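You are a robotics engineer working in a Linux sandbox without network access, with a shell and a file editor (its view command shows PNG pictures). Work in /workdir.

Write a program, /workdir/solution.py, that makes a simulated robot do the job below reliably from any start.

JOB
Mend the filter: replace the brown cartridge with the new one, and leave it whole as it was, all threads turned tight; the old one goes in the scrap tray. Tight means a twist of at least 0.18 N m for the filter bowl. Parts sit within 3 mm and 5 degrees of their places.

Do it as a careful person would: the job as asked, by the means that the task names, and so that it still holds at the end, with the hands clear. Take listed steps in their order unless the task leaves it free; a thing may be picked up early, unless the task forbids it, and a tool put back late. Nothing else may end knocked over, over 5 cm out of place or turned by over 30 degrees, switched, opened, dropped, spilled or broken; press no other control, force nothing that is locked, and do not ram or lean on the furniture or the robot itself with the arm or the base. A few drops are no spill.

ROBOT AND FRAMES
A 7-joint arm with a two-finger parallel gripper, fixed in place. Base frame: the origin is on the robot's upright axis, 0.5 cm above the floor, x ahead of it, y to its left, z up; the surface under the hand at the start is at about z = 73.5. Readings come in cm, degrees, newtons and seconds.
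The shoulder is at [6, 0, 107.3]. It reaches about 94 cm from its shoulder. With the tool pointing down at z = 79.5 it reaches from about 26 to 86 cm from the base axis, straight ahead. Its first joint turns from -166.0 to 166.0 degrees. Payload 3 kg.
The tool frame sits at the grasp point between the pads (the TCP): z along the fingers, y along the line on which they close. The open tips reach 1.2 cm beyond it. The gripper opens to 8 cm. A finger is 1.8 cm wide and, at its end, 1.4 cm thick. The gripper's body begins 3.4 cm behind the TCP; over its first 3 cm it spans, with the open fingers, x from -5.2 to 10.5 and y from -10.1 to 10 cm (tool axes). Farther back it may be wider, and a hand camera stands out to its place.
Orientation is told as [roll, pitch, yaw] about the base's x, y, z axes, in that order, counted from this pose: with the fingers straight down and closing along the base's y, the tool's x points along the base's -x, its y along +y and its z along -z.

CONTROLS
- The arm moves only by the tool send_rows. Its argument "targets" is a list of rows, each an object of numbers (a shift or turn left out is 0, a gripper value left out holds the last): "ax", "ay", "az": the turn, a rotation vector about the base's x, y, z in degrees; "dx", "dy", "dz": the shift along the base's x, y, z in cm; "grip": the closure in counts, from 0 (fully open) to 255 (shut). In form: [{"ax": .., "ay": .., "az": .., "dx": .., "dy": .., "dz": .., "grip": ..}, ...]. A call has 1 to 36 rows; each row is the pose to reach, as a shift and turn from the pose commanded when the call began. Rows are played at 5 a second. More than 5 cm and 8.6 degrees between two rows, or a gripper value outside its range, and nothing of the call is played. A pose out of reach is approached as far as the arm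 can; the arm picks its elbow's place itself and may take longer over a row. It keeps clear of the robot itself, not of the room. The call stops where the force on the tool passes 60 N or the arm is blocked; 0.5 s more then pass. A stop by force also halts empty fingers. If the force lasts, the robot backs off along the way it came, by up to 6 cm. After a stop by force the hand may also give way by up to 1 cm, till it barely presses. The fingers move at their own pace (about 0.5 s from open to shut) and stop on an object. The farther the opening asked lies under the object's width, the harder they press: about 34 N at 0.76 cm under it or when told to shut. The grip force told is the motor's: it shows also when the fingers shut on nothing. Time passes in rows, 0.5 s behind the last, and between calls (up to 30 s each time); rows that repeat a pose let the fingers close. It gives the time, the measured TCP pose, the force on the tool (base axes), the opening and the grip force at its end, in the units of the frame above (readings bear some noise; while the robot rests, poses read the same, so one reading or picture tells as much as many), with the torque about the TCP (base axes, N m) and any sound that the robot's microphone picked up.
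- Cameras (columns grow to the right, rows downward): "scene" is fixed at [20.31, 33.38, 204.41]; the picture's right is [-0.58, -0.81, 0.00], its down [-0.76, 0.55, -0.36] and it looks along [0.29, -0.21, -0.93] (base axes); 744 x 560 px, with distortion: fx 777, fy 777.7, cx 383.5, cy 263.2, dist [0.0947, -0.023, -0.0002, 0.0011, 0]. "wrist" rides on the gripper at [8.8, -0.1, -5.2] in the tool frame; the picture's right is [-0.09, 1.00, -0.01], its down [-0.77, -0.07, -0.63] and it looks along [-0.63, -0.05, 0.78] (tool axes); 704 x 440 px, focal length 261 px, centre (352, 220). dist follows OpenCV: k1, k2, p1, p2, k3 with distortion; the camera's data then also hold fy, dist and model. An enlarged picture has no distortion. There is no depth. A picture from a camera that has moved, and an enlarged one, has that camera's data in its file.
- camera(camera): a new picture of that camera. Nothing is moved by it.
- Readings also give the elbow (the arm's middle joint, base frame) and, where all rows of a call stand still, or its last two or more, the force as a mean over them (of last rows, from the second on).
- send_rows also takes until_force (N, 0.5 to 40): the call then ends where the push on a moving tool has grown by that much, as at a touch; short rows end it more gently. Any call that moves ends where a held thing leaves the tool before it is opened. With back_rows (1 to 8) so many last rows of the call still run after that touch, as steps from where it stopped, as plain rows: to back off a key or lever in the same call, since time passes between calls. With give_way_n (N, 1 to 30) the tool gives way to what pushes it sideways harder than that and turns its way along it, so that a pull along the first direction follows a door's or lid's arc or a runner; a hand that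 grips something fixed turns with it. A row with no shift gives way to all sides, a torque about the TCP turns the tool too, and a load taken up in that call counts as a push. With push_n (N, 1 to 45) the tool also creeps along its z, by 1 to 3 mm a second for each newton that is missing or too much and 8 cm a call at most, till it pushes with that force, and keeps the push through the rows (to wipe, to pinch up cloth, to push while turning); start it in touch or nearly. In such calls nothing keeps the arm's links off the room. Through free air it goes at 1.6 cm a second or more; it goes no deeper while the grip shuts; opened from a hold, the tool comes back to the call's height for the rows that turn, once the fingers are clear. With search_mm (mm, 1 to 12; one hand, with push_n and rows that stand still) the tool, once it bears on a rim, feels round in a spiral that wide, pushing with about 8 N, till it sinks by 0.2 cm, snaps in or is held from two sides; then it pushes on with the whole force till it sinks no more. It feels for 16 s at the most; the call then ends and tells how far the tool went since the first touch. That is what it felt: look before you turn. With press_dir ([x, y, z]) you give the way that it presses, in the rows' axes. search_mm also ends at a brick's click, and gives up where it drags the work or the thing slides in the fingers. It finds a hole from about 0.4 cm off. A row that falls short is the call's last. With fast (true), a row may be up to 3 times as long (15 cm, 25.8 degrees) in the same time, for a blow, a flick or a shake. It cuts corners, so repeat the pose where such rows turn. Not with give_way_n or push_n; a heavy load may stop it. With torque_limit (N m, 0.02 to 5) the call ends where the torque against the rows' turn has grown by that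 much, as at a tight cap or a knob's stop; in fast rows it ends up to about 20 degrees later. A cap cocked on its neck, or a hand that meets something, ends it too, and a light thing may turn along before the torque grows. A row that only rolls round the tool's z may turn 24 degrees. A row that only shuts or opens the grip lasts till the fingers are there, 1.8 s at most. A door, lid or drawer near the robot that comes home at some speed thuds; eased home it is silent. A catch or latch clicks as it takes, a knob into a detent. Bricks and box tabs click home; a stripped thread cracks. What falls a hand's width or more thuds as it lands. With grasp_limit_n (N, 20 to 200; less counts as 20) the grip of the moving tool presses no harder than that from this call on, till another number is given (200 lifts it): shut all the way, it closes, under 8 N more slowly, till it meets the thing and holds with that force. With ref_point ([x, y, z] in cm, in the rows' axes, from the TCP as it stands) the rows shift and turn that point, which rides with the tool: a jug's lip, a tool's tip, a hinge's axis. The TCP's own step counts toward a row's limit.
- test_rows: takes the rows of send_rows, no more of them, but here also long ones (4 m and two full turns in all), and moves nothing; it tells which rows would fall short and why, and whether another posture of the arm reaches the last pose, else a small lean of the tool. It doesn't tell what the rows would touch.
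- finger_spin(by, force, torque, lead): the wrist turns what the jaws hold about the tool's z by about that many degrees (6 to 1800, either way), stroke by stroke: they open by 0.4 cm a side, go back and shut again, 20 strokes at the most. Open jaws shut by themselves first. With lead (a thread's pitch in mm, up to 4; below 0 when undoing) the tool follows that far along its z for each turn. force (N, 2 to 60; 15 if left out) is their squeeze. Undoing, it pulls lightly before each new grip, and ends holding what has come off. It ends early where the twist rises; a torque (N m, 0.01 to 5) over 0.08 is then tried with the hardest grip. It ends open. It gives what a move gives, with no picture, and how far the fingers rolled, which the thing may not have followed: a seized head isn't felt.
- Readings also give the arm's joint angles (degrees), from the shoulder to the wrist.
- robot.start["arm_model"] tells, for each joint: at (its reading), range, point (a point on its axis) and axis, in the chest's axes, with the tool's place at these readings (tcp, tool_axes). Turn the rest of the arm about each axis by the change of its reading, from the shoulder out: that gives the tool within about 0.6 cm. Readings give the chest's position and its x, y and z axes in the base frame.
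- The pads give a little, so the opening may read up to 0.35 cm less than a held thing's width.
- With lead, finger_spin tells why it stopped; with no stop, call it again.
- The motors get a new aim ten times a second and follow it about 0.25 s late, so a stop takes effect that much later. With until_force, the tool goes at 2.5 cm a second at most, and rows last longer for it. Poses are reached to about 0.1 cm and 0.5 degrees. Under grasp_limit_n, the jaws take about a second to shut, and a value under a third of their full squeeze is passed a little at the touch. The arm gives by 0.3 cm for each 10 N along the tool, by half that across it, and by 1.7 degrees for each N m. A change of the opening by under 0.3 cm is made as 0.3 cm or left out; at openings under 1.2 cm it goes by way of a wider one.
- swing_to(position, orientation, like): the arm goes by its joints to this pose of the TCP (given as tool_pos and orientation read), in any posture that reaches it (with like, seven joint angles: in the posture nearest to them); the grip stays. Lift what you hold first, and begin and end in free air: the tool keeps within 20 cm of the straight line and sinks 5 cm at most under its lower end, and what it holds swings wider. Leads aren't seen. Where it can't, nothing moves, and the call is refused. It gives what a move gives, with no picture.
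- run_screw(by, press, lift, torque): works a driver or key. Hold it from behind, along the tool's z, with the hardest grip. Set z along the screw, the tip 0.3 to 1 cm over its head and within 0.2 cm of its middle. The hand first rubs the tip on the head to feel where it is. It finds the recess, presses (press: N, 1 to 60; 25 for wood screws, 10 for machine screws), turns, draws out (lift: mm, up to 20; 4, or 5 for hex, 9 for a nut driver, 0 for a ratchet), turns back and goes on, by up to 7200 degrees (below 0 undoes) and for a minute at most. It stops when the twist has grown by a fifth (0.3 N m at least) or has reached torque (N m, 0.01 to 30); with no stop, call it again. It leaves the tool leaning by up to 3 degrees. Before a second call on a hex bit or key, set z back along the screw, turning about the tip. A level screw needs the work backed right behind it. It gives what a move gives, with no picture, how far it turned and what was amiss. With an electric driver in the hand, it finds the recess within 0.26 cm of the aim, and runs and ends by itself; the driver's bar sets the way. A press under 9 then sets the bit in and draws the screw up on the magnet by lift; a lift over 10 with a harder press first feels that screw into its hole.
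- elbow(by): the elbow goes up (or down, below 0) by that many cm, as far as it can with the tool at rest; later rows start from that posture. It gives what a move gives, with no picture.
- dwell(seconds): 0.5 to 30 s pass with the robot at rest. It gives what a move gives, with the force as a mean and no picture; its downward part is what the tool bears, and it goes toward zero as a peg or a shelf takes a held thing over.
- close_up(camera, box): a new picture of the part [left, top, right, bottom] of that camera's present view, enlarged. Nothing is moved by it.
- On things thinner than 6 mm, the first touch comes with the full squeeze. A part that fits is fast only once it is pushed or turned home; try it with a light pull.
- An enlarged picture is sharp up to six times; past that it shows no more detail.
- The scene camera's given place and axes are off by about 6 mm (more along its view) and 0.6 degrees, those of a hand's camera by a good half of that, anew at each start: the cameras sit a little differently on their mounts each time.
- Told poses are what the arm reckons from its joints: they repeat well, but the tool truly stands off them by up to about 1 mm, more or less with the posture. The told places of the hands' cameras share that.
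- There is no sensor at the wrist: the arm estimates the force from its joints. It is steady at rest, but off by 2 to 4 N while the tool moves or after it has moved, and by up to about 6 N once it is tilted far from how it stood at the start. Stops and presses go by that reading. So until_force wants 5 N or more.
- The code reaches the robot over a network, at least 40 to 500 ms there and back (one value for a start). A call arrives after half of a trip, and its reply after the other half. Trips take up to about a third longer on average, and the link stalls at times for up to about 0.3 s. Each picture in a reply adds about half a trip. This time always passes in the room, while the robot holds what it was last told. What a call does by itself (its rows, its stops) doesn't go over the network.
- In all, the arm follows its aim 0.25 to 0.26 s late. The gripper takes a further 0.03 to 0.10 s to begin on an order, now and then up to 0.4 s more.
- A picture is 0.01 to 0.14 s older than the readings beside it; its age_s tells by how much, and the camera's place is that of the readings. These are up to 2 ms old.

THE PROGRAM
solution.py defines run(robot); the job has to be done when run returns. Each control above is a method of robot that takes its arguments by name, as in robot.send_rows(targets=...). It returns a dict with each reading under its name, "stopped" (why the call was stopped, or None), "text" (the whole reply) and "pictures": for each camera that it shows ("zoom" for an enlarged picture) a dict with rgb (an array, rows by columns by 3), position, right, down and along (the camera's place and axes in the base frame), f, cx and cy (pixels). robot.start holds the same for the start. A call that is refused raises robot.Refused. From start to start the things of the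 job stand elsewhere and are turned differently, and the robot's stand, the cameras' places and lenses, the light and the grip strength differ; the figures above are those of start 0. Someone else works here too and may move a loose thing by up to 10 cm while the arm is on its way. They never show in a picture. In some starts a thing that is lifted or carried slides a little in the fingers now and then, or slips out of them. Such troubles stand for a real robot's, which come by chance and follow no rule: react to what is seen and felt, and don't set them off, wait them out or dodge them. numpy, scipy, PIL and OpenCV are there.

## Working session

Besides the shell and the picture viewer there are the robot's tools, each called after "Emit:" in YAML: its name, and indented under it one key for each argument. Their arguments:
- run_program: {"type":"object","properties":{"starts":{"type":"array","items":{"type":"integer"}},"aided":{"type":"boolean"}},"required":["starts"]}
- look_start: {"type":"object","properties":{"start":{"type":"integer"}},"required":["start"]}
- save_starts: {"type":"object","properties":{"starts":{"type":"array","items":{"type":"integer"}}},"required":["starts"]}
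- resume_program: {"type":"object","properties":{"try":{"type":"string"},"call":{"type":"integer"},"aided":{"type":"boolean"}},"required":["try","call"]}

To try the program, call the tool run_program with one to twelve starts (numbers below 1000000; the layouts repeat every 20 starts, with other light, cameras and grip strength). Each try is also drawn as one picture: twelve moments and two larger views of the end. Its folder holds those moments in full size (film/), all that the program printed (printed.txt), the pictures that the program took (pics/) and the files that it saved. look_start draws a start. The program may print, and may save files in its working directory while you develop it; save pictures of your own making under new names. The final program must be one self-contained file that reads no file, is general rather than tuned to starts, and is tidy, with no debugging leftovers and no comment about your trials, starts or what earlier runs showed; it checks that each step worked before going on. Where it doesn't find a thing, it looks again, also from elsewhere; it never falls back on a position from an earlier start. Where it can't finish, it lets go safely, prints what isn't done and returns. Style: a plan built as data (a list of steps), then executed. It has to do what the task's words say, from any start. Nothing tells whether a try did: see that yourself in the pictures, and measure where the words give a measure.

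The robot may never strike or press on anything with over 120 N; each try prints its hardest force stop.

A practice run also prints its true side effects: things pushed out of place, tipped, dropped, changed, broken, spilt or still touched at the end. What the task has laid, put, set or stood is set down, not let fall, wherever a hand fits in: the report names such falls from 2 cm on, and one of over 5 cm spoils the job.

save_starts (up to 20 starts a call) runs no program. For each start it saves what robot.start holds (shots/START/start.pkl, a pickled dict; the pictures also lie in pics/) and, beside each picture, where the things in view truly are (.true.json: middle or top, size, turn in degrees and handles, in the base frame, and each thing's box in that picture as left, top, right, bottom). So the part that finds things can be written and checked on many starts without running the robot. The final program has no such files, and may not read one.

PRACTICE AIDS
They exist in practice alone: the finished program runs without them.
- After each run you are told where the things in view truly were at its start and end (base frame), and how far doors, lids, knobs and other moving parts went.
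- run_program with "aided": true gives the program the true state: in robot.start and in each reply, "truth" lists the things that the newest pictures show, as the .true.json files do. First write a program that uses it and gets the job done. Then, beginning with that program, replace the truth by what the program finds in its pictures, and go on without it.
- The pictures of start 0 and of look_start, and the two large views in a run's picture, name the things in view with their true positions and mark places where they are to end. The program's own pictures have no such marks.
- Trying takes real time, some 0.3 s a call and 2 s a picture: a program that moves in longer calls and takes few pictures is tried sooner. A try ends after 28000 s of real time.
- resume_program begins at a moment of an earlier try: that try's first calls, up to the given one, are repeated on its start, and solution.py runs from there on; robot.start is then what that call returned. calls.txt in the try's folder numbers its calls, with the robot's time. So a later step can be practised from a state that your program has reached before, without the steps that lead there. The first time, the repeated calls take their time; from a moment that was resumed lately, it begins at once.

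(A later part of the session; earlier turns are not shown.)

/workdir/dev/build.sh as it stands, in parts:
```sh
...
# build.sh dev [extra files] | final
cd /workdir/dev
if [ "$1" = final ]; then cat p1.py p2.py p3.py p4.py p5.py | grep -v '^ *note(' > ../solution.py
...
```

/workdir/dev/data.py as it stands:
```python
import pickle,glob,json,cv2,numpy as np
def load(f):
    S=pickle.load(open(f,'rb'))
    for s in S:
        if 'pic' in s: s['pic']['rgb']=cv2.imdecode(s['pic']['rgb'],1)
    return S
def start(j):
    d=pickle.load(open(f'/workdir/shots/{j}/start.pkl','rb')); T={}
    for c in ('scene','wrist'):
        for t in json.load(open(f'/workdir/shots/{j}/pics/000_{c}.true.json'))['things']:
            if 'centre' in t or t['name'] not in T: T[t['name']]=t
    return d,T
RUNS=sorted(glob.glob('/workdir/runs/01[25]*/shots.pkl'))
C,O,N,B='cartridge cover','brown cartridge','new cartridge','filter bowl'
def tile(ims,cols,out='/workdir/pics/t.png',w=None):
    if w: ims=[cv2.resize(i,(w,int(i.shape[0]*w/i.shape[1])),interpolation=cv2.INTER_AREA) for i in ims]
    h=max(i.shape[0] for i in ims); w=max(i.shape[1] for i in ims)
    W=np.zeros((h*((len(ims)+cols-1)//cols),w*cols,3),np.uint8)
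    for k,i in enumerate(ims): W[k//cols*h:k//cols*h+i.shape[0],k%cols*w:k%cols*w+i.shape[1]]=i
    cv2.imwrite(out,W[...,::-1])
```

Emit:
run_program:
  starts: [0,1,2,3]
  aided: true

```text
start 0: the program ran to its end; ended at 384 s after 254 calls; force stops 0; side effects: none; picture: runs/016_start0/film.png
truly, at the start (base frame, cm): new cartridge middle [70.5, -9.7, 77.0], turned -154.0 degrees; cartridge cover middle [64.8, 6.4, 84.6], turned -77.0 degrees; filter bowl middle [64.8, 6.4, 82.6], turned -77.0 degrees; brown cartridge middle [64.8, 6.4, 80.7], turned -77.0 degrees; scrap tray top [57.8, 31.0, 73.9], turned -89.0 degrees
truly, at the end (base frame, cm): new cartridge middle [64.8, 6.4, 80.7], turned -139.0 degrees; cartridge cover middle [64.7, 6.4, 84.6], turned -72.0 degrees; filter bowl middle [64.8, 6.4, 82.6], turned -160.0 degrees; brown cartridge middle [58.0, 31.3, 77.4], turned -79.0 degrees; scrap tray top [57.8, 31.0, 73.9], turned -89.0 degrees; scrap tray middle [57.8, 31.0, 75.2], turned -89.0 degrees
Trying to screw the bowl tight: the bowl is not seen on the filter.
Trying to screw the bowl tight: the bowl is not seen on the filter.
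The filter is mended.

start 1: the program ran to its end; ended at 405 s after 272 calls; force stops 0; side effects: none; picture: runs/016_start1/film.png
truly, at the start (base frame, cm): new cartridge middle [49.5, -44.3, 78.1], turned -69.0 degrees; cartridge cover middle [58.4, -24.1, 86.2], turned -104.0 degrees; filter bowl middle [58.4, -24.1, 84.2], turned -104.0 degrees; brown cartridge middle [58.4, -24.1, 82.1], turned -104.0 degrees; scrap tray top [61.7, 0.4, 74.8], turned -117.0 degrees
truly, at the end (base frame, cm): new cartridge middle [58.4, -24.1, 82.1], turned -5.0 degrees; cartridge cover middle [58.4, -24.1, 86.2], turned -104.0 degrees; filter bowl middle [58.4, -24.1, 84.2], turned -57.0 degrees; brown cartridge middle [62.3, 0.6, 78.5], turned -78.0 degrees; scrap tray top [61.7, 0.4, 74.8], turned -117.0 degrees; scrap tray middle [61.7, 0.4, 76.2], turned -117.0 degrees
Trying to put the new cartridge in: the new cartridge slipped out of the fingers.
Trying to screw the bowl tight: the bowl is not seen on the filter.
The filter is mended.

start 2: the program ran to its end; ended at 445 s after 284 calls; force stops 0; side effects: none; picture: runs/016_start2/film.png
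truly, at the start (base frame, cm): new cartridge middle [67.5, 19.5, 78.2], turned -11.0 degrees; cartridge cover middle [60.3, 43.8, 85.8], turned -50.0 degrees; filter bowl middle [60.3, 43.8, 83.9], turned -50.0 degrees; brown cartridge middle [60.3, 43.8, 81.9], turned -50.0 degrees; scrap tray top [43.0, 61.1, 75.1], turned -59.0 degrees
truly, at the end (base frame, cm): new cartridge middle [60.4, 43.8, 81.9], turned 21.0 degrees; cartridge cover middle [60.4, 43.7, 85.8], turned -49.0 degrees; filter bowl middle [60.3, 43.8, 83.9], turned -108.0 degrees; brown cartridge middle [43.0, 61.4, 78.6], turned -29.0 degrees; scrap tray top [43.0, 61.1, 75.1], turned -59.0 degrees; scrap tray middle [43.0, 61.1, 76.5], turned -59.0 degrees; leaflet middle [77.5, 59.2, 87.0], turned -51.0 degrees
Trying to unscrew the bowl and stand it aside: the bowl is not seen on the filter.
Trying to unscrew the bowl and stand it aside: the bowl is not seen on the filter.
Trying to screw the bowl tight: the bowl is not seen on the filter.
Trying to screw the bowl tight: the bowl is not seen on the filter.
Trying to screw the bowl tight: the fingers missed the knob of the bowl.
Trying to screw the bowl tight: the bowl is not seen on the filter.
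The filter is mended.

start 3: the program ran to its end; ended at 454 s after 265 calls; force stops 0; side effects: none; picture: runs/016_start3/film.png
truly, at the start (base frame, cm): new cartridge middle [82.5, 7.2, 77.9], turned -119.0 degrees; cartridge cover middle [74.5, 24.0, 86.7], turned -55.0 degrees; filter bowl middle [74.5, 24.0, 84.4], turned -55.0 degrees; brown cartridge middle [74.5, 24.0, 82.2], turned -55.0 degrees; scrap tray top [62.8, 42.9, 74.3], turned -39.0 degrees
truly, at the end (base frame, cm): new cartridge middle [74.5, 24.0, 82.2], turned -105.0 degrees; cartridge cover middle [74.4, 24.0, 86.7], turned -56.0 degrees; filter bowl middle [74.5, 24.0, 84.4], turned -96.0 degrees; brown cartridge middle [62.9, 43.0, 78.3], turned -38.0 degrees; scrap tray top [62.8, 42.9, 74.3], turned -39.0 degrees; scrap tray middle [62.8, 42.9, 75.6], turned -39.0 degrees; leaflet middle [94.3, 33.4, 87.1], turned -59.0 degrees
Trying to unscrew the bowl and stand it aside: the bowl is not seen on the filter.
Trying to unscrew the bowl and stand it aside: the bowl is not seen on the filter.
Trying to screw the bowl tight: the bowl is not seen on the filter.
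The filter is mended.
```

```bash
cd /workdir && grep -h "on filter filter" runs/016_start2/log.txt | cut -c1-150; grep -B6 -A1 "make_safe/grip" runs/016_start2/log.txt | grep -v camera | cut -c1-200 | sed -n '28,40p'; cat > dev/show.py <<'EOF'
# show.py run n1 n2 ... : pictures taken at those calls
import sys; sys.path.insert(0,'/workdir/dev')
from data import *
ims=[]
for a in sys.argv[1:]:
    if not a.isdigit(): S={s['n']:s for s in pickle.load(open(f'/workdir/runs/{a}/all.pkl','rb'))}; r=a; continue
    im=cv2.imdecode(S[int(a)]['pic']['rgb'],1); cv2.putText(im,r+' '+a,(5,25),0,.8,(255,255,0),2); ims.append(im)
tile(ims,min(3,len(ims)),w=620)
EOF
for r in 016_start0 016_start2 016_start3; do echo -n "$r "; grep -B1 "on filter filter bowl 0.[0-3]" runs/$r/log.txt | grep -o '^[0-9]*' | head -2 | tr '\n' ' '; done | xargs python3 dev/show.py
```

```text
# on filter filter bowl 0.61 P([60.34, 43.79, 78.53] t0.0 b0) err [0.04,-0.01,0.03] tt0
# on filter filter bowl 0.61 P([60.28, 43.82, 78.68] t0.0 b0) err [-0.02,0.02,0.08] tt0
# on filter filter bowl 0.6 P([60.31, 43.88, 78.84] t0.0 b0) err [0.01,0.08,0.14] tt0
# on filter filter bowl 0.59 P([60.24, 43.86, 78.94] t0.0 b0) err [-0.06,0.06,0.04] tt0
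# on filter filter bowl 0.37 P([60.75, 43.47, 78.77] t0.0 b0) err [0.45,-0.33,-0.23] tt0
# on filter filter bowl 0.62 P([60.33, 43.8, 79.1] t0.0 b0) err [0.03,0.0,0.1] tt0
# on filter filter bowl 0.56 P([60.28, 43.86, 79.21] t0.0 b0) err [-0.02,0.06,0.11] tt0
# on filter filter bowl 0.37 P([60.0, 43.98, 79.54] t0.0 b0) err [-0.3,0.18,0.24] tt0
# on filter filter bowl 0.57 P([60.4, 43.73, 79.29] t0.0 b0) err [0.1,-0.07,-0.01] tt0
# on filter filter bowl 0.61 P([60.34, 43.79, 79.35] t0.0 b0) err [0.04,-0.01,0.05] tt0
# on filter filter bowl 0.5 P([60.13, 43.97, 79.23] t0.0 b0) err [-0.17,0.17,-0.07] tt0
# on filter filter bowl 0.42 P([60.47, 43.8, 79.23] t0.0 b0) err [0.17,0.0,0.03] tt0
# on filter filter bowl 0.41 P([60.3, 43.86, 79.08] t0.0 b0) err [0.0,0.06,-0.02] tt0
# on filter filter bowl 0.39 P([60.21, 43.89, 78.86] t0.0 b0) err [-0.09,0.09,-0.04] tt0
# on filter filter bowl 0.37 P([60.28, 43.83, 78.74] t0.0 b0) err [-0.02,0.03,-0.06] tt0
# on filter filter bowl 0.53 P([60.06, 43.98, 78.64] t0.0 b0) err [-0.24,0.18,-0.16] tt0
# on filter filter bowl 0.38 P([60.23, 43.91, 78.6] t0.0 b0) err [-0.07,0.11,-0.1] tt0
# on filter filter bowl 0.52 P([60.0, 44.05, 78.41] t0.0 b0) err [-0.3,0.25,-0.29] tt0
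# on filter filter bowl 0.5 P([60.03, 44.07, 78.46] t0.0 b0) err [-0.27,0.27,-0.24] tt0
# on filter filter bowl 0.32 P([60.59, 43.62, 79.03] t0.0 b0) err [0.29,-0.18,0.53] tt0
# on filter filter bowl 0.47 P([60.17, 43.85, 78.48] t0.0 b0) err [-0.13,0.05,-0.02] tt0
# on filter filter bowl 0.39 P([60.34, 43.76, 78.53] t0.0 b0) err [0.04,-0.04,0.03] tt0
245 _run_code/tighten/take_knob  n=8 t379.6 [60.34,43.72,89.4] [0.1,0.2,142.4] F[-0.2,1.2,-1.4] Tz0.0 w5.59 g0.1 j7:-101.2 | 
# on filter filter bowl 0.38 P([60.23, 43.91, 78.6] t0.0 b0) err [-0.07,0.11,-0.1] tt0
247 _run_code/make_safe/grip  grasp=30 n=1 t380.9 [60.34,43.73,89.39] [0.0,0.2,142.2] F[-0.2,1.2,-1.5] Tz-0.01 w6.47 g0.1 j7:-101.0 | 
248 _run_code/make_safe/rise  until=15 n=2 t383.0 [60.33,43.75,93.37] [0.0,0.2,142.2] F[-0.7,1.4,-1.4] Tz-0.12 w6.47 g0.0 j7:-101.0 | 
--
# anywhere filter bowl [0.46,0.3,0.21] P([60.5, 43.92, 78.48] t0.0 b0) err [0.2,0.12,-0.22] tt0
253 tighten/take_knob/travel  n=17 t394.1 [60.37,43.76,93.07] [0.1,-0.1,142.1] F[1.4,0.7,0.1] Tz0.0 w6.47 g0.1 j7:-101.6 | 
# on filter filter bowl 0.52 P([60.0, 44.05, 78.41] t0.0 b0) err [-0.3,0.25,-0.29] tt0
255 _run_code/tighten/take_knob  until=10 n=5 t396.5 [60.34,43.75,89.0] [0.2,-0.1,142.0] F[1.0,1.5,0.8] Tz-0.07 w6.47 g0.1 j7:-101.1 | 
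256 tighten/take_knob/grip  grasp=30 n=1 t397.9 [60.36,43.77,89.02] [0.1,-0.1,142.0] F[1.1,1.5,0.6] Tz-0.11 w5.14 g26.2 j7:-101.1 | B[60.3,43.8,84.1] t0 y151
257 _run_code/make_safe/grip  grasp=30 n=1 t398.8 [60.36,43.77,89.01] [0.1,-0.1,142.0] F[1.0,1.3,0.5] Tz-0.08 w6.44 g0.0 j7:-101.1 | 
258 _run_code/make_safe/rise  until=15 n=2 t401.0 [60.35,43.75,92.99] [0.1,-0.1,142.0] F[0.1,-1.0,-1.3] Tz-0.04 w6.44 g0.1 j7:-101.8 | 
--
```

View /workdir/pics/t.png

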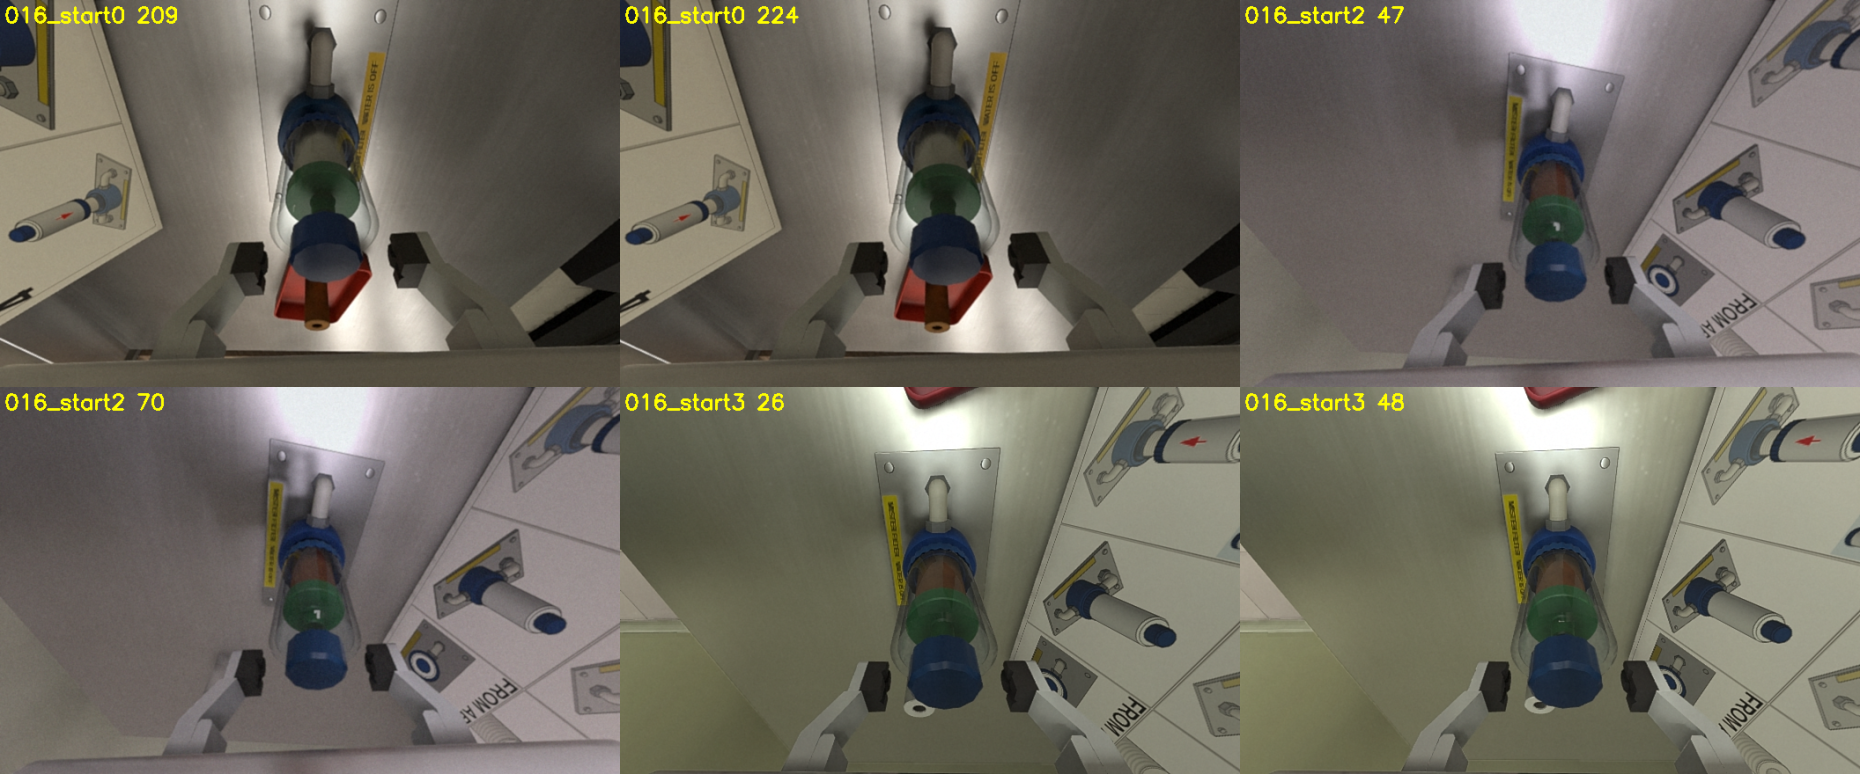

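```bash
cd /workdir/dev && wc -l p*.py && cat p1.py
```

```text
  387 p1.py
  168 p2.py
  129 p3.py
  322 p4.py
  340 p5.py
   42 proxy.py
 1388 total
"""Replace the cartridge of the mister filter.

Lengths are in cm, angles in degrees, and places are in the base frame.  The parts are
modelled as stacks of cylinders, whose outlines are matched with the edges in the pictures.
The job itself is the list PLAN at the end of the file.
"""
from collections import namedtuple
from functools import lru_cache

import cv2
import numpy as np
from scipy.spatial.transform import Rotation

UP = np.array([0., 0., 1.])
FINGERS_DOWN = np.diag([-1., 1., -1.])

# ---------------------------------------------------------------- shapes

Band = namedtuple('Band', 'radius low high colour weight solid', defaults=(1., True))
Pose = namedtuple('Pose', 'foot axis')
Leaflet = namedtuple('Leaflet', 'foot normal side half_width')

BOWL, COVER, OLD, NEW = 'filter bowl', 'cartridge cover', 'brown cartridge', 'new cartridge'
HEAD = 'filter head'

# Proportions only: their common scale is measured on the filter.
SHAPES = {
    BOWL: (Band(1.56, 9.3, 10.74, 'blue', 1.5), Band(2.66, .05, .4, 'blue', .5, solid=False),
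           Band(2.57, .4, 8.9, 'any', .15, solid=False)),
    COVER: (Band(2.09, 0., 1.02, 'green'), Band(.62, 1.1, 2.3, 'green', .4)),
    OLD: (Band(1.8, 0., 7., 'brown'), Band(.72, 0., 7., 'dark', .4, solid=False)),
    NEW: (Band(1.8, 0., 7., 'white'), Band(.72, 0., 7., 'dark', solid=False)),
    HEAD: (Band(3.15, .3, 3.55, 'blue', .7), Band(2.22, 3.75, 4.85, 'blue', .2)),
}
LENGTH = {BOWL: 10.8, COVER: 2.3, OLD: 7., NEW: 7., HEAD: 5.4}
SEAT_HEIGHT = {BOWL: 3.77, COVER: 10., OLD: 3.7, NEW: 3.7, HEAD: 0.}
RESTING_TILTS = {BOWL: (0, 90), COVER: (0, 90, 138, 180), OLD: (0, 90), NEW: (0, 90)}
LEAFLET_WIDTH, LEAFLET_HEIGHT, TRAY_HEIGHT = 47., 30., 4.   # upper bounds


def sized(shape, scale, lift=0.):
    return tuple(b._replace(radius=b.radius * scale, low=(b.low + lift) * scale,
                            high=(b.high + lift) * scale) for b in shape)


def assembly(parts, scale):
    return sum((sized(SHAPES[part], scale, SEAT_HEIGHT[part]) for part in parts), ())


def unit(v):
    return v / np.maximum(np.linalg.norm(v, axis=-1, keepdims=True), 1e-9)


def level(v):
    return np.asarray(v) * [1., 1., 0.]


def gap(a, b):
    """Distance as seen from above."""
    return np.linalg.norm(level(np.subtract(a, b)), axis=-1)


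def heading(angle):
    a = np.radians(angle)
    return np.stack([np.cos(a), np.sin(a), 0 * a], -1)


def bearing(v):
    return np.degrees(np.arctan2(v[1], v[0]))


def angle_between(a, b):
    return np.degrees(np.arccos(np.clip(np.dot(a, b), -1, 1)))


def turn(vector):
    return Rotation.from_rotvec(vector, degrees=True).as_matrix()


def turn_between(start, end):
    return Rotation.from_matrix(end @ start.T).as_rotvec(degrees=True)


def grid(centre, reach, step):
    """Level points that cover a disc."""
    ticks = np.arange(-(reach // step), reach // step + 1) * step
    points = np.stack(np.meshgrid(ticks, ticks, [0.]), -1).reshape(-1, 3)
    return centre + points[gap(points, 0) <= reach]


# ---------------------------------------------------------------- pictures

def ramp(x, low, high):
    return np.clip((x - low) / (high - low), 0, 1)


def sample(image, pixels):
    """Bilinear samples at an (n, m, 2) array of pixels; zero outside the image."""
    pixels = pixels.astype(np.float32)
    return np.concatenate([cv2.remap(image, pixels[k:k + 30000], None, cv2.INTER_LINEAR)
                           for k in range(0, len(pixels), 30000)])


class View:
    """A picture with its camera, its colours and its edges."""

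    def __init__(self, picture, cast=None):
        self.rgb = np.asarray(picture['rgb'])
        self.eye = np.array(picture['position'], float)
        self.axes = np.array([picture['right'], picture['down'], picture['along']], float)
        self.focal = np.array([picture['f'], picture.get('fy', picture['f'])])
        self.centre = np.array([picture['cx'], picture['cy']]) - .5
        self.dist = np.array(picture.get('dist', np.zeros(5)), float)
        self.free = np.zeros(self.rgb.shape[:2], np.float32)
        self.free[3:-3, 3:-3] = 1
        log = np.log(cv2.GaussianBlur(self.rgb.astype(np.float32), (0, 0), 1.) + 4)
        self.light = log.mean(2)
        tint = log - self.light[..., None]
        self.cast = np.median(tint[::4, ::4], axis=(0, 1)) if cast is None else cast
        self.tint = tint - self.cast
        root = np.exp(log / 2)
        self.gx, self.gy = cv2.Sobel(root, -1, 1, 0) / 8, cv2.Sobel(root, -1, 0, 1) / 8
        xx, yy, xy = (self.gx ** 2).sum(2), (self.gy ** 2).sum(2), (self.gx * self.gy).sum(2)
        self.grain = 6 * np.median(xx + yy) + .002
        self.edges = np.dstack([xx - yy, 2 * xy]) / (xx + yy + self.grain)[..., None]
        self.cache = {}

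    def project(self, points):
        local = (points - self.eye) @ self.axes.T
        xy = local[..., :2] / np.maximum(local[..., 2:], .1)
        if self.dist.any():
            r2 = np.minimum((xy ** 2).sum(-1, keepdims=True), .8)
            xy = xy * (1 + self.dist[0] * r2 + self.dist[1] * r2 ** 2)
        return xy * self.focal + self.centre

    def rays(self, pixels):
        xy = ((pixels - self.centre) / self.focal).reshape(-1, 1, 2)
        xy = cv2.undistortPoints(xy, np.eye(3), self.dist)[:, 0]
        return unit(np.c_[xy, np.ones(len(xy))] @ self.axes)

    def colour(self, name):
        """How much each pixel has this colour, from 0 to 1."""
        red, blue = self.tint[..., 0] - self.tint[..., 1], self.tint[..., 2] - self.tint[..., 1]
        if name == 'blue':
            return ramp(blue - red, .12, .3) * ramp(blue, 0., .12)
        if name == 'green':
            return ramp(-red, .1, .25) * ramp(-blue, .03, .14)
        if name == 'brown':
            return ramp(red, .05, .15) * ramp(-red, -.75, -.6) * ramp(-blue, .06, .18)
        if name == 'red':
            return ramp(red, .4, .6) * ramp(red + blue, .2, .4)
        if name == 'white':
            return ramp(-np.hypot(red, blue), -.45, -.28)
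        if name == 'dark':
            around = cv2.morphologyEx(self.light, cv2.MORPH_CLOSE, np.ones((61, 61), np.uint8))
            return ramp(around - self.light, .25, .55)
        return np.ones_like(red)

    def beside(self, name):
        """Where an edge may belong to something of this colour."""
        if name not in self.cache:
            self.cache[name] = self.free * cv2.dilate(cv2.blur(self.colour(name), (3, 3)),
                                                      np.ones((5, 5), np.uint8))
        return self.cache[name]

    def edges_of(self, name, blur):
        if (name, blur) not in self.cache:
            edges = self.edges * self.beside(name)[..., None]
            self.cache[name, blur] = cv2.GaussianBlur(edges, (0, 0), blur) if blur else edges
        return self.cache[name, blur]


@lru_cache(maxsize=64)
def template(shape, count):
    """Rows of band, radius, height, angle and flank (-1, 1, or 0 on a rim) along the outline."""
    rows = []
    for k, b in enumerate(shape):
        angles = (np.arange(count) + .5) * 2 * np.pi / count
        steps = int(np.clip(round(count * (b.high - b.low) / (6 * b.radius), 3), 1, count))
        rows += [(k, b.radius, z, a, 0) for z in (b.low, b.high) for a in angles]
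        rows += [(k, b.radius, b.low + (b.high - b.low) * (i + .5) / steps, 0, flank)
                 for i in range(steps) for flank in (-1, 1)]
    return np.array(rows).T


def outline(shape, feet, axes, view, count, occlude=True):
    """Pixels, unit normals, weights and bands of the outline, for many poses at once."""
    band, radius, z, angle, flank = template(shape, count)
    feet = np.atleast_2d(feet)
    axes = np.broadcast_to(axes, feet.shape)
    rise = ((view.eye - feet) * axes).sum(1, keepdims=True)
    across = view.eye - feet - rise * axes
    away = np.linalg.norm(across, axis=1, keepdims=True) + 1e-9
    frames = np.stack([across / away, np.cross(axes, across / away), axes], 1)
    angle = angle + flank * np.arccos(np.minimum(radius / away, 1))
    x, y = radius * np.cos(angle), radius * np.sin(angle)
    points = feet[:, None] + np.stack([x, y, z + 0 * x], -1) @ frames
    pixels = view.project(points)
    if not occlude:
        return pixels
    tangents = unit(np.stack([-y * (flank == 0), x * (flank == 0), flank + 0 * x], -1)) @ frames
    normals = unit(view.project(points + .01 * tangents) - pixels)[..., ::-1] * [1, -1]
    foreshortening = 1 - (tangents * unit(points - view.eye)).sum(-1) ** 2
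    edge_on = np.where(flank == 0, ramp(abs(rise - z) / away, -.1, .3), 1)
    weights = np.array([b.weight for b in shape])[band.astype(int)] * foreshortening * edge_on
    a, half = (away - x) ** 2 + y ** 2, x * away - radius ** 2
    for b in shape:
        if b.solid:
            root = np.sqrt(np.maximum(half ** 2 - a * (radius ** 2 - (b.radius - .02) ** 2), 0))
            ends = (b.low + .02 - z) / (rise - z + 1e-9), (b.high - .02 - z) / (rise - z + 1e-9)
            enter = np.maximum((-half - root) / a, np.maximum(np.minimum(*ends), 0))
            weights *= enter >= np.minimum((-half + root) / a, np.maximum(*ends))
    return pixels, normals, weights, band


def match(shape, feet, axes, views, slack=0., count=24):
    """The share of the outline that lies along edges of the right colour, for each pose."""
    feet = np.atleast_2d(feet)
    axes = np.broadcast_to(axes, feet.shape)
    found, seen, whole = np.zeros((3, len(feet)))
    for view in views:
        blur = round(slack * view.focal[0] / np.linalg.norm(feet.mean(0) - view.eye))
        for k in range(0, len(feet), 2000):
            batch = slice(k, k + 2000)
            pixels, normals, weights, band = outline(shape, feet[batch], axes[batch], view, count)
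            nx, ny = normals[..., 0], normals[..., 1]
            wanted = np.stack([nx * nx - ny * ny, 2 * nx * ny], -1) * weights[..., None]
            for i, b in enumerate(shape):
                edges = sample(view.edges_of(b.colour, blur), pixels[:, band == i])
                found[batch] += (edges * wanted[:, band == i]).sum((1, 2))
            seen[batch] += (sample(view.free, pixels) * weights).sum(1)
            whole[batch] += weights.sum(1)
    return found / np.maximum(seen, .7 * whole / len(views))


def snap(shape, pose, view, reach):
    """Pairs outline points with the nearest strong edge within `reach` cm of them."""
    pixels, normals, weights, band = outline(shape, *pose, view, 36)
    pixels, normals, weights = pixels[0], normals[0], weights[0]
    span = max(2., reach * view.focal[0] / np.linalg.norm(pose.foot - view.eye))
    steps = np.linspace(-span, span, 2 * int(3 * span) + 1)
    probes = pixels[:, None] + steps[:, None] * normals[:, None]
    gx, gy = sample(view.gx, probes), sample(view.gy, probes)
    nx, ny = normals[:, 0, None, None], normals[:, 1, None, None]
    strength = np.sqrt(np.maximum(((gx * nx + gy * ny) ** 2 - (gx * ny - gy * nx) ** 2).sum(2), 0))
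    for i, b in enumerate(shape):
        strength[band == i] *= sample(view.beside(b.colour), probes[band == i]) > .4
    peaks = np.zeros_like(strength)
    inner = strength[:, 1:-1]
    peaks[:, 1:-1] = inner * (inner >= strength[:, :-2]) * (inner >= strength[:, 2:])
    trust = peaks ** 2 / (peaks ** 2 + view.grain)
    best = (trust * peaks ** .25 * np.exp(-(steps / span) ** 2)).argmax(1)
    rows = np.arange(len(best))
    return probes[rows, best], normals * np.sqrt(weights * trust[rows, best])[:, None]


def refine(model, spread, reaches=(.4, .2, .1), first_pairs=None):
    """Fits the numbers x of model(x) -> (shape, pose, views); `spread` is how far each may stray."""
    spread = np.array(spread, float)
    x = np.zeros(len(spread))

    def misses(y):
        shape, pose, views = model(y * spread)
        return np.concatenate([((outline(shape, *pose, view, 36, False)[0] - edge) * normal).sum(1)
                               for view, (edge, normal) in zip(views, pairs)])

    for k, reach in enumerate(reaches):
        shape, pose, views = model(x * spread)
        given = first_pairs and k == 0
        pairs = first_pairs if given else [snap(shape, pose, view, reach) for view in views]
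        off = misses(x)
        slopes = np.array([misses(x + .01 * e) - off for e in np.eye(len(x))]).T / .01
        step = 0 * x
        for width in np.geomspace(50 if given else 15 * reach, 5 * reach, 8):
            weighted = slopes.T / (width ** 2 + (off + slopes @ step) ** 2)
            step = -np.linalg.solve(weighted @ slopes + np.eye(len(x)), weighted @ off + x)
        x = x + step
    return x * spread


def filling(band, pose, view):
    """How much of the inside of a band's outline has the band's colour."""
    rim = outline((band,), *pose, view, 12, False)[0]
    inside = rim.mean(0) + (rim - rim.mean(0)) * np.array([.3, .6, .8])[:, None, None]
    return sample(view.beside(band.colour), inside).sum() / (sample(view.free, inside).sum() + 1)


def settle(shape, pose, views, spread, tilt=0.):
    """The pose near `pose` that fits the pictures best, and its score."""
    middle = max(b.high for b in shape) / 2

    def moved(x):
        axis = turn(x[3:]) @ pose.axis if tilt else pose.axis
        return Pose(pose.foot + x[:3] + middle * (pose.axis - axis), axis)

    best = moved(refine(lambda x: (shape, moved(x), views), list(spread) + [tilt] * 3 * (tilt > 0)))
    filled = max(filling(shape[0], best, view) for view in views)
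    return match(shape, *best, views)[0] * ramp(filled, -.2, .7), best


def search(shape, feet, axes, views, step, rise=.05, tilt=0., tries=4):
    """The best of many poses, which lie about `step` apart, and its score."""
    axes = np.broadcast_to(axes, feet.shape)
    middles = feet + axes * (shape[0].low + shape[0].high) / 2
    hint = sum(sample(cv2.dilate(view.beside(shape[0].colour), np.ones((15, 15), np.uint8)),
                      view.project(middles[:, None]))[:, 0] for view in views) > .5
    if len(feet) > 1000:
        feet, axes, middles = feet[hint], axes[hint], middles[hint]
    if not len(feet):
        return 0., None
    scores = match(shape, feet, axes, views, step / 2, 12)
    results = []
    while len(results) < tries and scores.max() > -1:
        k = scores.argmax()
        results.append(settle(shape, Pose(feet[k], axes[k]), views, (.5, .5, rise), tilt))
        scores[(np.linalg.norm(middles - middles[k], axis=1) < 3 * step) & (axes @ axes[k] > .9)] = -1
    return max(results, key=lambda result: result[0])


def find_tray(view, table):
    """The corners of the red tray's rim, or None."""
    red = (view.colour('red') * view.free > .5).astype(np.uint8)
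    red = cv2.morphologyEx(red, cv2.MORPH_OPEN, np.ones((5, 5), np.uint8))
    trays = []
    for contour in cv2.findContours(red, cv2.RETR_EXTERNAL, cv2.CHAIN_APPROX_SIMPLE)[0]:
        rays = view.rays(contour[:, 0].astype(float))
        if rays[:, 2].max() > -.15:
            continue
        rim = view.eye + rays * (table + 2.8 - view.eye[2]) / rays[:, 2:]
        box = cv2.minAreaRect(rim[:, :2].astype(np.float32))
        if 9 < min(box[1]) < 19 and 13 < max(box[1]) < 24:
            inside = cv2.drawContours(0 * red, [contour], 0, 1, -1) > 0
            redness = np.median(view.tint[inside][:, 0] - view.tint[inside][:, 1])
            trays.append((redness, np.c_[cv2.boxPoints(box), [table] * 4]))
    return max(trays, key=lambda tray: tray[0])[1] if trays else None


def stereo_points(left, right):
    """The places of the printed marks that both views show."""
    sift = cv2.SIFT_create(contrastThreshold=.02)
    (keys_a, marks_a), (keys_b, marks_b) = (
        sift.detectAndCompute(cv2.cvtColor(v.rgb, cv2.COLOR_RGB2GRAY), v.free.astype(np.uint8))
        for v in (left, right))
    matches = cv2.BFMatcher().knnMatch(marks_a, marks_b, k=2) if min(len(keys_a), len(keys_b)) > 2 else []
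    pairs = [m for m, n in matches if m.distance < .8 * n.distance]
    if not pairs:
        return np.zeros((0, 3))
    a = left.rays(np.array([keys_a[m.queryIdx].pt for m in pairs]))
    b = right.rays(np.array([keys_b[m.trainIdx].pt for m in pairs]))
    across, base = np.cross(a, b), right.eye - left.eye
    depth = (np.cross(base, b) * across).sum(1) / ((across ** 2).sum(1) + 1e-12)
    return (left.eye + a * depth[:, None])[(abs(unit(across) @ base) < .2) & (depth > 10) & (depth < 80)]


def find_leaflet(views, table):
    """The leaflet's sloping face, or None."""
    points = np.concatenate([stereo_points(a, b) for a, b in zip(views, views[1:])])
    points = points[points[:, 2] > table + 2]
    if len(points) < 15:
        return None
    trios = points[np.random.default_rng(0).integers(len(points), size=(400, 3))]
    normals = unit(np.cross(trios[:, 1] - trios[:, 0], trios[:, 2] - trios[:, 0]))
    on_plane = abs(((points - trios[:, :1]) * normals[:, None]).sum(2)) < .4
    counts = on_plane.sum(1) * (gap(normals, 0) > .7)
    if counts.max() < 15:
        return None
    face = points[on_plane[counts.argmax()]]
    normal = np.linalg.svd(face - face.mean(0))[2][2]
    normal *= np.sign(normal @ (views[0].eye - face[0]))
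    side = unit(np.cross(UP, normal))
    slope = np.cross(normal, side)
    foot = face.mean(0) - slope * (face[:, 2].mean() - table) / slope[2]

    # The sheet ends at the outermost lines that run up its slope.
    low, high = np.percentile((face - foot) @ side, [5, 95])
    offsets = np.arange(high - LEAFLET_WIDTH, low + LEAFLET_WIDTH, .1)
    lines = foot + offsets[:, None, None] * side + np.arange(1, 10, .5)[:, None] * slope
    strength = 0
    for view in views:
        pixels = view.project(lines)
        tx, ty = unit(pixels[:, -1] - pixels[:, 0]).T
        edges = sample(view.edges_of('any', 0), pixels).mean(1)
        strength = np.maximum(strength, edges[:, 0] * (ty * ty - tx * tx) - edges[:, 1] * 2 * tx * ty)
    borders = offsets[strength > .65]
    if not len(borders) or np.ptp(borders) < .75 * LEAFLET_WIDTH:
        borders = offsets
    return Leaflet(foot + side * (borders[0] + borders[-1]) / 2, normal, side, np.ptp(borders) / 2 + 1)
```

```bash
cd /workdir/dev && cat p2.py p3.py
```

```text
# ---------------------------------------------------------------- the arm

class Trouble(Exception):
    """A step went wrong in a way that another attempt may put right."""


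def block(xs, ys, zs):
    """Points that fill a box."""
    ticks = [np.linspace(a, b, 2 + int(abs(b - a) / 3.5)) for a, b in (xs, ys, zs)]
    return np.stack(np.meshgrid(*ticks), -1).reshape(-1, 3)


def finger_tips(opening):
    pad = block((-.9, .9), (opening / 2, opening / 2 + 1.5), (-1.2, 1.2))
    return np.r_[pad, pad * [1, -1, 1]]


def hand_hulls(opening):
    """Convex pieces of the hand that its own camera sees, in the tool frame."""
    tip, neck, root = (block((-x, x), (opening / 2 + a, opening / 2 + b), (z, z)) for x, a, b, z in
                       ((1., -.05, 1.5, 1.3), (1., -.05, 1.6, -1.2), (1.7, 1., 3.3, -3.6)))
    fingers = [np.r_[tip, neck], np.r_[neck, root]]
    return fingers + [f * [1, -1, 1] for f in fingers] + [block((-3, 3), (-10, 10), (-3.6, -4.6))]


HAND_BODY = np.r_[block((-3, 3), (-10.1, 10.1), (-3.4, -10)),
                  block((3, 10.7), (-2.5, 2.5), (-3.4, -8)),
                  block((-5.2, -3), (-2, 2), (-3.4, -8)),
                  block((-4.5, 4.5), (-4.5, 4.5), (-13, -25))]
FINGER_TIP = 1.22           # how far the tips reach beyond the TCP
WRIST_BACK, WRIST_ASIDE = 20.7, 8.8
WRIST_REACH = 70.8
SPIN_RANGE = (-106, 196)    # turn of the hand about the upright, from pointing away from the shoulder
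SQUEEZE, HARD_SQUEEZE = 30, 50


def attitude(yaw, lean=0.):
    """Tool axes for fingers down, leaning about the closing line; lean > 0 lowers the camera."""
    return turn(yaw * UP) @ turn([0, -lean, 0]) @ FINGERS_DOWN


class Arm:
    """Moves the robot to poses in the base frame and keeps track of what was commanded."""

    def __init__(self, robot):
        self.robot = robot
        self.reading = robot.start
        self.aim = self.pos, self.rot
        self.shoulder = (np.array(robot.start['chest position'])
                         + np.array(robot.start['arm_model']['point'][1]) @ robot.start['chest axes'])

    @property
    def pos(self):
        return np.array(self.reading['tool_pos'], float)

    @property
    def rot(self):
        return Rotation.from_euler('xyz', self.reading['orientation'], degrees=True).as_matrix() @ FINGERS_DOWN

    @property
    def opening(self):
        return self.reading['gripper_width']

    @property
    def twist(self):
        return self.reading['torque'][2]

    def outward(self, pos):
        return bearing(pos - self.shoulder)

    def split(self, pos, rot):
        """The spin of a tool pose, counted as in SPIN_RANGE, and its lean as a rotation vector."""
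        lean = unit(np.cross(-UP, rot[:, 2])) * angle_between(-UP, rot[:, 2])
        spin = bearing(turn(-lean) @ -rot[:, 0]) - self.outward(pos)
        return (spin + 135) % 360 - 135, lean

    def wrist(self, pos, rot):
        back = pos - WRIST_BACK * rot[:, 2]
        sideways = np.cross(UP, unit(level(back - self.shoulder)))
        return back + WRIST_ASIDE * unit(np.cross(sideways, rot[:, 2]))

    def overreach(self, pos, rot):
        return max(0., np.linalg.norm(self.wrist(pos, rot) - self.shoulder) - WRIST_REACH)

    def send(self, poses, **options):
        """Plays poses as rows; returns why they were stopped, or None."""
        names = 'dx', 'dy', 'dz', 'ax', 'ay', 'az'
        rows = [dict(zip(names, np.r_[pos - self.aim[0], turn_between(self.aim[1], rot)].tolist()))
                for pos, rot in poses]
        self.reading = self.robot.send_rows(targets=rows, **options)
        stopped = self.reading['stopped'] or ('out of reach' if 'out of reach' in self.reading['text'] else None)
        self.aim = (self.pos, self.rot) if stopped else poses[-1]
        return stopped

    def follow(self, poses, **options):
        while poses:
            swept = np.cumsum([np.linalg.norm(turn_between(a[1], b[1]))
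                               for a, b in zip([self.aim] + poses, poses[:36])])
            count = int((swept < 179).sum())
            stopped = self.send(poses[:count], **options)
            if stopped:
                return stopped
            poses = poses[count:]
        return None

    @staticmethod
    def between(start, end, step, angle_step=8.):
        shift, swing = end[0] - start[0], turn_between(start[1], end[1])
        count = int(np.ceil(max(np.linalg.norm(shift) / step, np.linalg.norm(swing) / angle_step, 1)))
        return [(start[0] + shift * k / count, turn(swing * k / count) @ start[1]) for k in range(1, count + 1)]

    def move(self, pos=None, rot=None, step=2., angle_step=8., **options):
        end = self.aim[0] if pos is None else pos, self.aim[1] if rot is None else rot
        return self.follow(self.between(self.aim, end, step, angle_step), **options)

    def rise(self, by, step=2., **options):
        return self.move(self.aim[0] + by * UP, step=step, **options)

    def arc(self, pos, rot):
        """Poses from the present one to this one, round the base and within the wrist's range."""
        def polar(p, r):
            spin, lean = self.split(p, r)
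            return np.r_[self.outward(p), gap(p, self.shoulder), p[2], spin, lean]

        a, b = polar(*self.aim), polar(pos, rot)
        d = b - a
        length = np.hypot(np.radians(d[0]) * max(a[1], b[1]), d[1])
        count = int(np.ceil(max(length / 2.5, (abs(d[0] + d[3]) + np.linalg.norm(d[4:])) / 7.5, 1)))
        return [(level(self.shoulder) + c[1] * heading(c[0]) + c[2] * UP, turn(c[4:]) @ attitude(c[0] + c[3]))
                for c in np.linspace(a, b, count + 1)]

    def grip(self, opening, rows=1):
        widths = np.linspace(self.opening, min(opening, 8.), rows + 1)[1:].clip(0, 8)
        self.reading = self.robot.send_rows(targets=[{'grip': int(round(255 * (1 - w / 8)))} for w in widths],
                                            grasp_limit_n=SQUEEZE)
        if self.reading['stopped']:
            self.aim = self.pos, self.rot

    def wait(self, seconds):
        self.reading = self.robot.dwell(seconds=seconds)


class Eyes:
    """Takes pictures; corrects the place of the hand's camera once that has been measured."""

    def __init__(self, arm):
        self.arm = arm
        self.cast = None
        self.mount_error = np.zeros(6)

    def scene(self):
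        return View(self.arm.robot.camera(camera='scene')['pictures']['scene'])

    def hand(self, picture=None):
        view = View(picture or self.arm.robot.camera(camera='wrist')['pictures']['wrist'], self.cast)
        view.told = view.eye, view.axes, self.arm.rot
        self.correct(view, self.mount_error)
        for hull in hand_hulls(self.arm.opening):
            corners = view.project(self.arm.pos + hull @ self.arm.rot.T).astype(np.int32)
            cv2.fillConvexPoly(view.free, cv2.convexHull(corners), 0)
        return view

    @staticmethod
    def correct(view, error):
        eye, axes, tool = view.told
        view.eye, view.axes = eye + tool @ error[:3], turn(error[3:]) @ axes


# ---------------------------------------------------------------- the bench

def outside(*excesses):
    """Signed distance from a solid, given by how far a point lies beyond each of its bounds."""
    excess = np.stack(excesses)
    return np.linalg.norm(excess.clip(0), axis=0) + excess.max(0).clip(None, 0)


def tilt_of(pose):
    return angle_between(pose.axis, UP)


def upright(pose):
    return tilt_of(pose) < 35


class Bench:
    """What stands where, as far as it is known."""

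    def __init__(self, centre):
        self.centre = centre    # where the filter's axis meets the table
        self.scale = 1.07
        self.tray = None
        self.leaflet = None
        self.poses = {}

    @property
    def table(self):
        return self.centre[2]

    def shape(self, part):
        return sized(SHAPES[part], self.scale)

    def length(self, part):
        return LENGTH[part] * self.scale

    def radius(self, part):
        return max(b.radius for b in self.shape(part))

    def seat(self, part):
        return Pose(self.centre + SEAT_HEIGHT[part] * self.scale * UP, UP)

    def middle(self, part, pose):
        return pose.foot + pose.axis * self.length(part) / 2

    def on_filter(self, pose):
        return gap(pose.foot, self.centre) < 2.5

    def foot_height(self, part, axis):
        """How high the middle of the foot is when the part rests on a level surface."""
        return max(b.radius * gap(axis, 0) - z * axis[2] for b in self.shape(part) for z in (b.low, b.high))

    def surface(self, part, pose):
        """Points all over a part."""
        across = np.linalg.svd(pose.axis[None])[2][1:]
        ring = heading(np.arange(0, 360, 30))[:, :2] @ across
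        return np.concatenate([pose.foot + z * pose.axis + b.radius * ring for b in self.shape(part)
                               for z in np.linspace(b.low, b.high, 2 + int((b.high - b.low) / 3))])

    def beyond_tray_rim(self, points):
        sides = self.tray[1:3] - self.tray[:2]
        excess = abs((points - self.tray.mean(0)) @ unit(sides).T) - np.linalg.norm(sides, axis=1) / 2
        return outside(excess[..., 0], excess[..., 1])

    def beyond_leaflet(self, points):
        if self.leaflet is None:
            return np.full(points.shape[:-1], np.inf)
        foot, normal, side, half_width = self.leaflet
        return outside((points - foot) @ normal, abs((points - foot) @ side) - half_width,
                       points[..., 2] - self.table - LEAFLET_HEIGHT)

    def clearance(self, points, without=None):
        """The distance of each point from the nearest thing on the table."""
        height = points[..., 2] - self.table
        distances = [outside(gap(points, self.centre) - 7 * self.scale, height - 3 * self.scale)]
        for part, pose in {**self.poses, HEAD: self.seat(HEAD)}.items():
            if part != without:
                along = (points - pose.foot) @ pose.axis
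                out = np.linalg.norm(points - pose.foot - along[..., None] * pose.axis, axis=-1)
                distances.append(outside(out - self.radius(part), -along, along - self.length(part)))
        if self.tray is not None:
            distances.append(outside(abs(self.beyond_tray_rim(points) + .5) - .5, height - TRAY_HEIGHT))
        return np.min(distances + [self.beyond_leaflet(points)], 0)

    def see_near(self, part, pose, view, reach=1.5):
        """The part close to where it is expected, or None."""
        feet = grid(pose.foot, reach, .2)
        axes = [turn(swing * UP) @ pose.axis for swing in ((0,) if upright(pose) else (-24, -12, 0, 12, 24))]
        feet = np.concatenate([feet + (pose.axis - axis) * self.length(part) / 2 for axis in axes])
        score, found = search(self.shape(part), feet, np.repeat(axes, len(feet) // len(axes), 0), [view], .2,
                              rise=.15, tilt=0. if tilt_of(pose) < 1 else 4., tries=3)
        note('near', part, score, found)
        return found if score > SURE[part] else None

    def fit_on_filter(self, part, views):
        feet = np.concatenate([grid(self.seat(part).foot + z * UP, .7, .3) for z in np.arange(0, 2.5, .3)])
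        straight = search(self.shape(part), feet, UP, views, .3, rise=.3)
        cocked = settle(self.shape(part), straight[1], views, (.5, .5, .5), 5.)
        return cocked if tilt_of(cocked[1]) > 4 and cocked[0] > straight[0] + .03 else straight

    def see_on_filter(self, part, view):
        """The part in or just above its seat, or None."""
        score, found = self.fit_on_filter(part, [view])
        note('on filter', part, score, found)
        return found if score > SURE[part] else None

    def see_anywhere(self, part, views, around, reach, tilts=None, not_at=()):
        """The part on the filter or in any way in which it may rest on the table, or None."""
        results = [self.fit_on_filter(part, views)]
        places = grid(level(around) + (self.table + .15) * UP, reach, .5)
        places = places[(self.clearance(places + 3.6 * UP, part) > 0) & (self.beyond_leaflet(places) > .3)]
        for place in not_at:
            places = places[gap(places, place) > 2]
        for tilt in tilts or RESTING_TILTS[part]:
            turns = np.arange(0, 1 if tilt % 180 == 0 else 180 if part in (OLD, NEW) else 360, 15)
            axes = np.sin(np.radians(tilt)) * heading(turns) + np.cos(np.radians(tilt)) * UP
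            shifts = [self.foot_height(part, axis) * UP - level(axis) * self.length(part) / 2 for axis in axes]
            results.append(search(self.shape(part), np.concatenate([places + shift for shift in shifts]),
                                  np.repeat(axes, len(places), 0), views, .5, rise=.2, tilt=4. * (tilt > 0), tries=6))
            if max(score for score, _ in results) > SURE[part] + .2:
                break
        score, found = max(results, key=lambda result: result[0])
        note('anywhere', part, [r[0] for r in results], found)
        return found if score > SURE[part] else None


SURE = {BOWL: .38, COVER: .45, OLD: .42, NEW: .52}   # scores from which a part counts as seen
```

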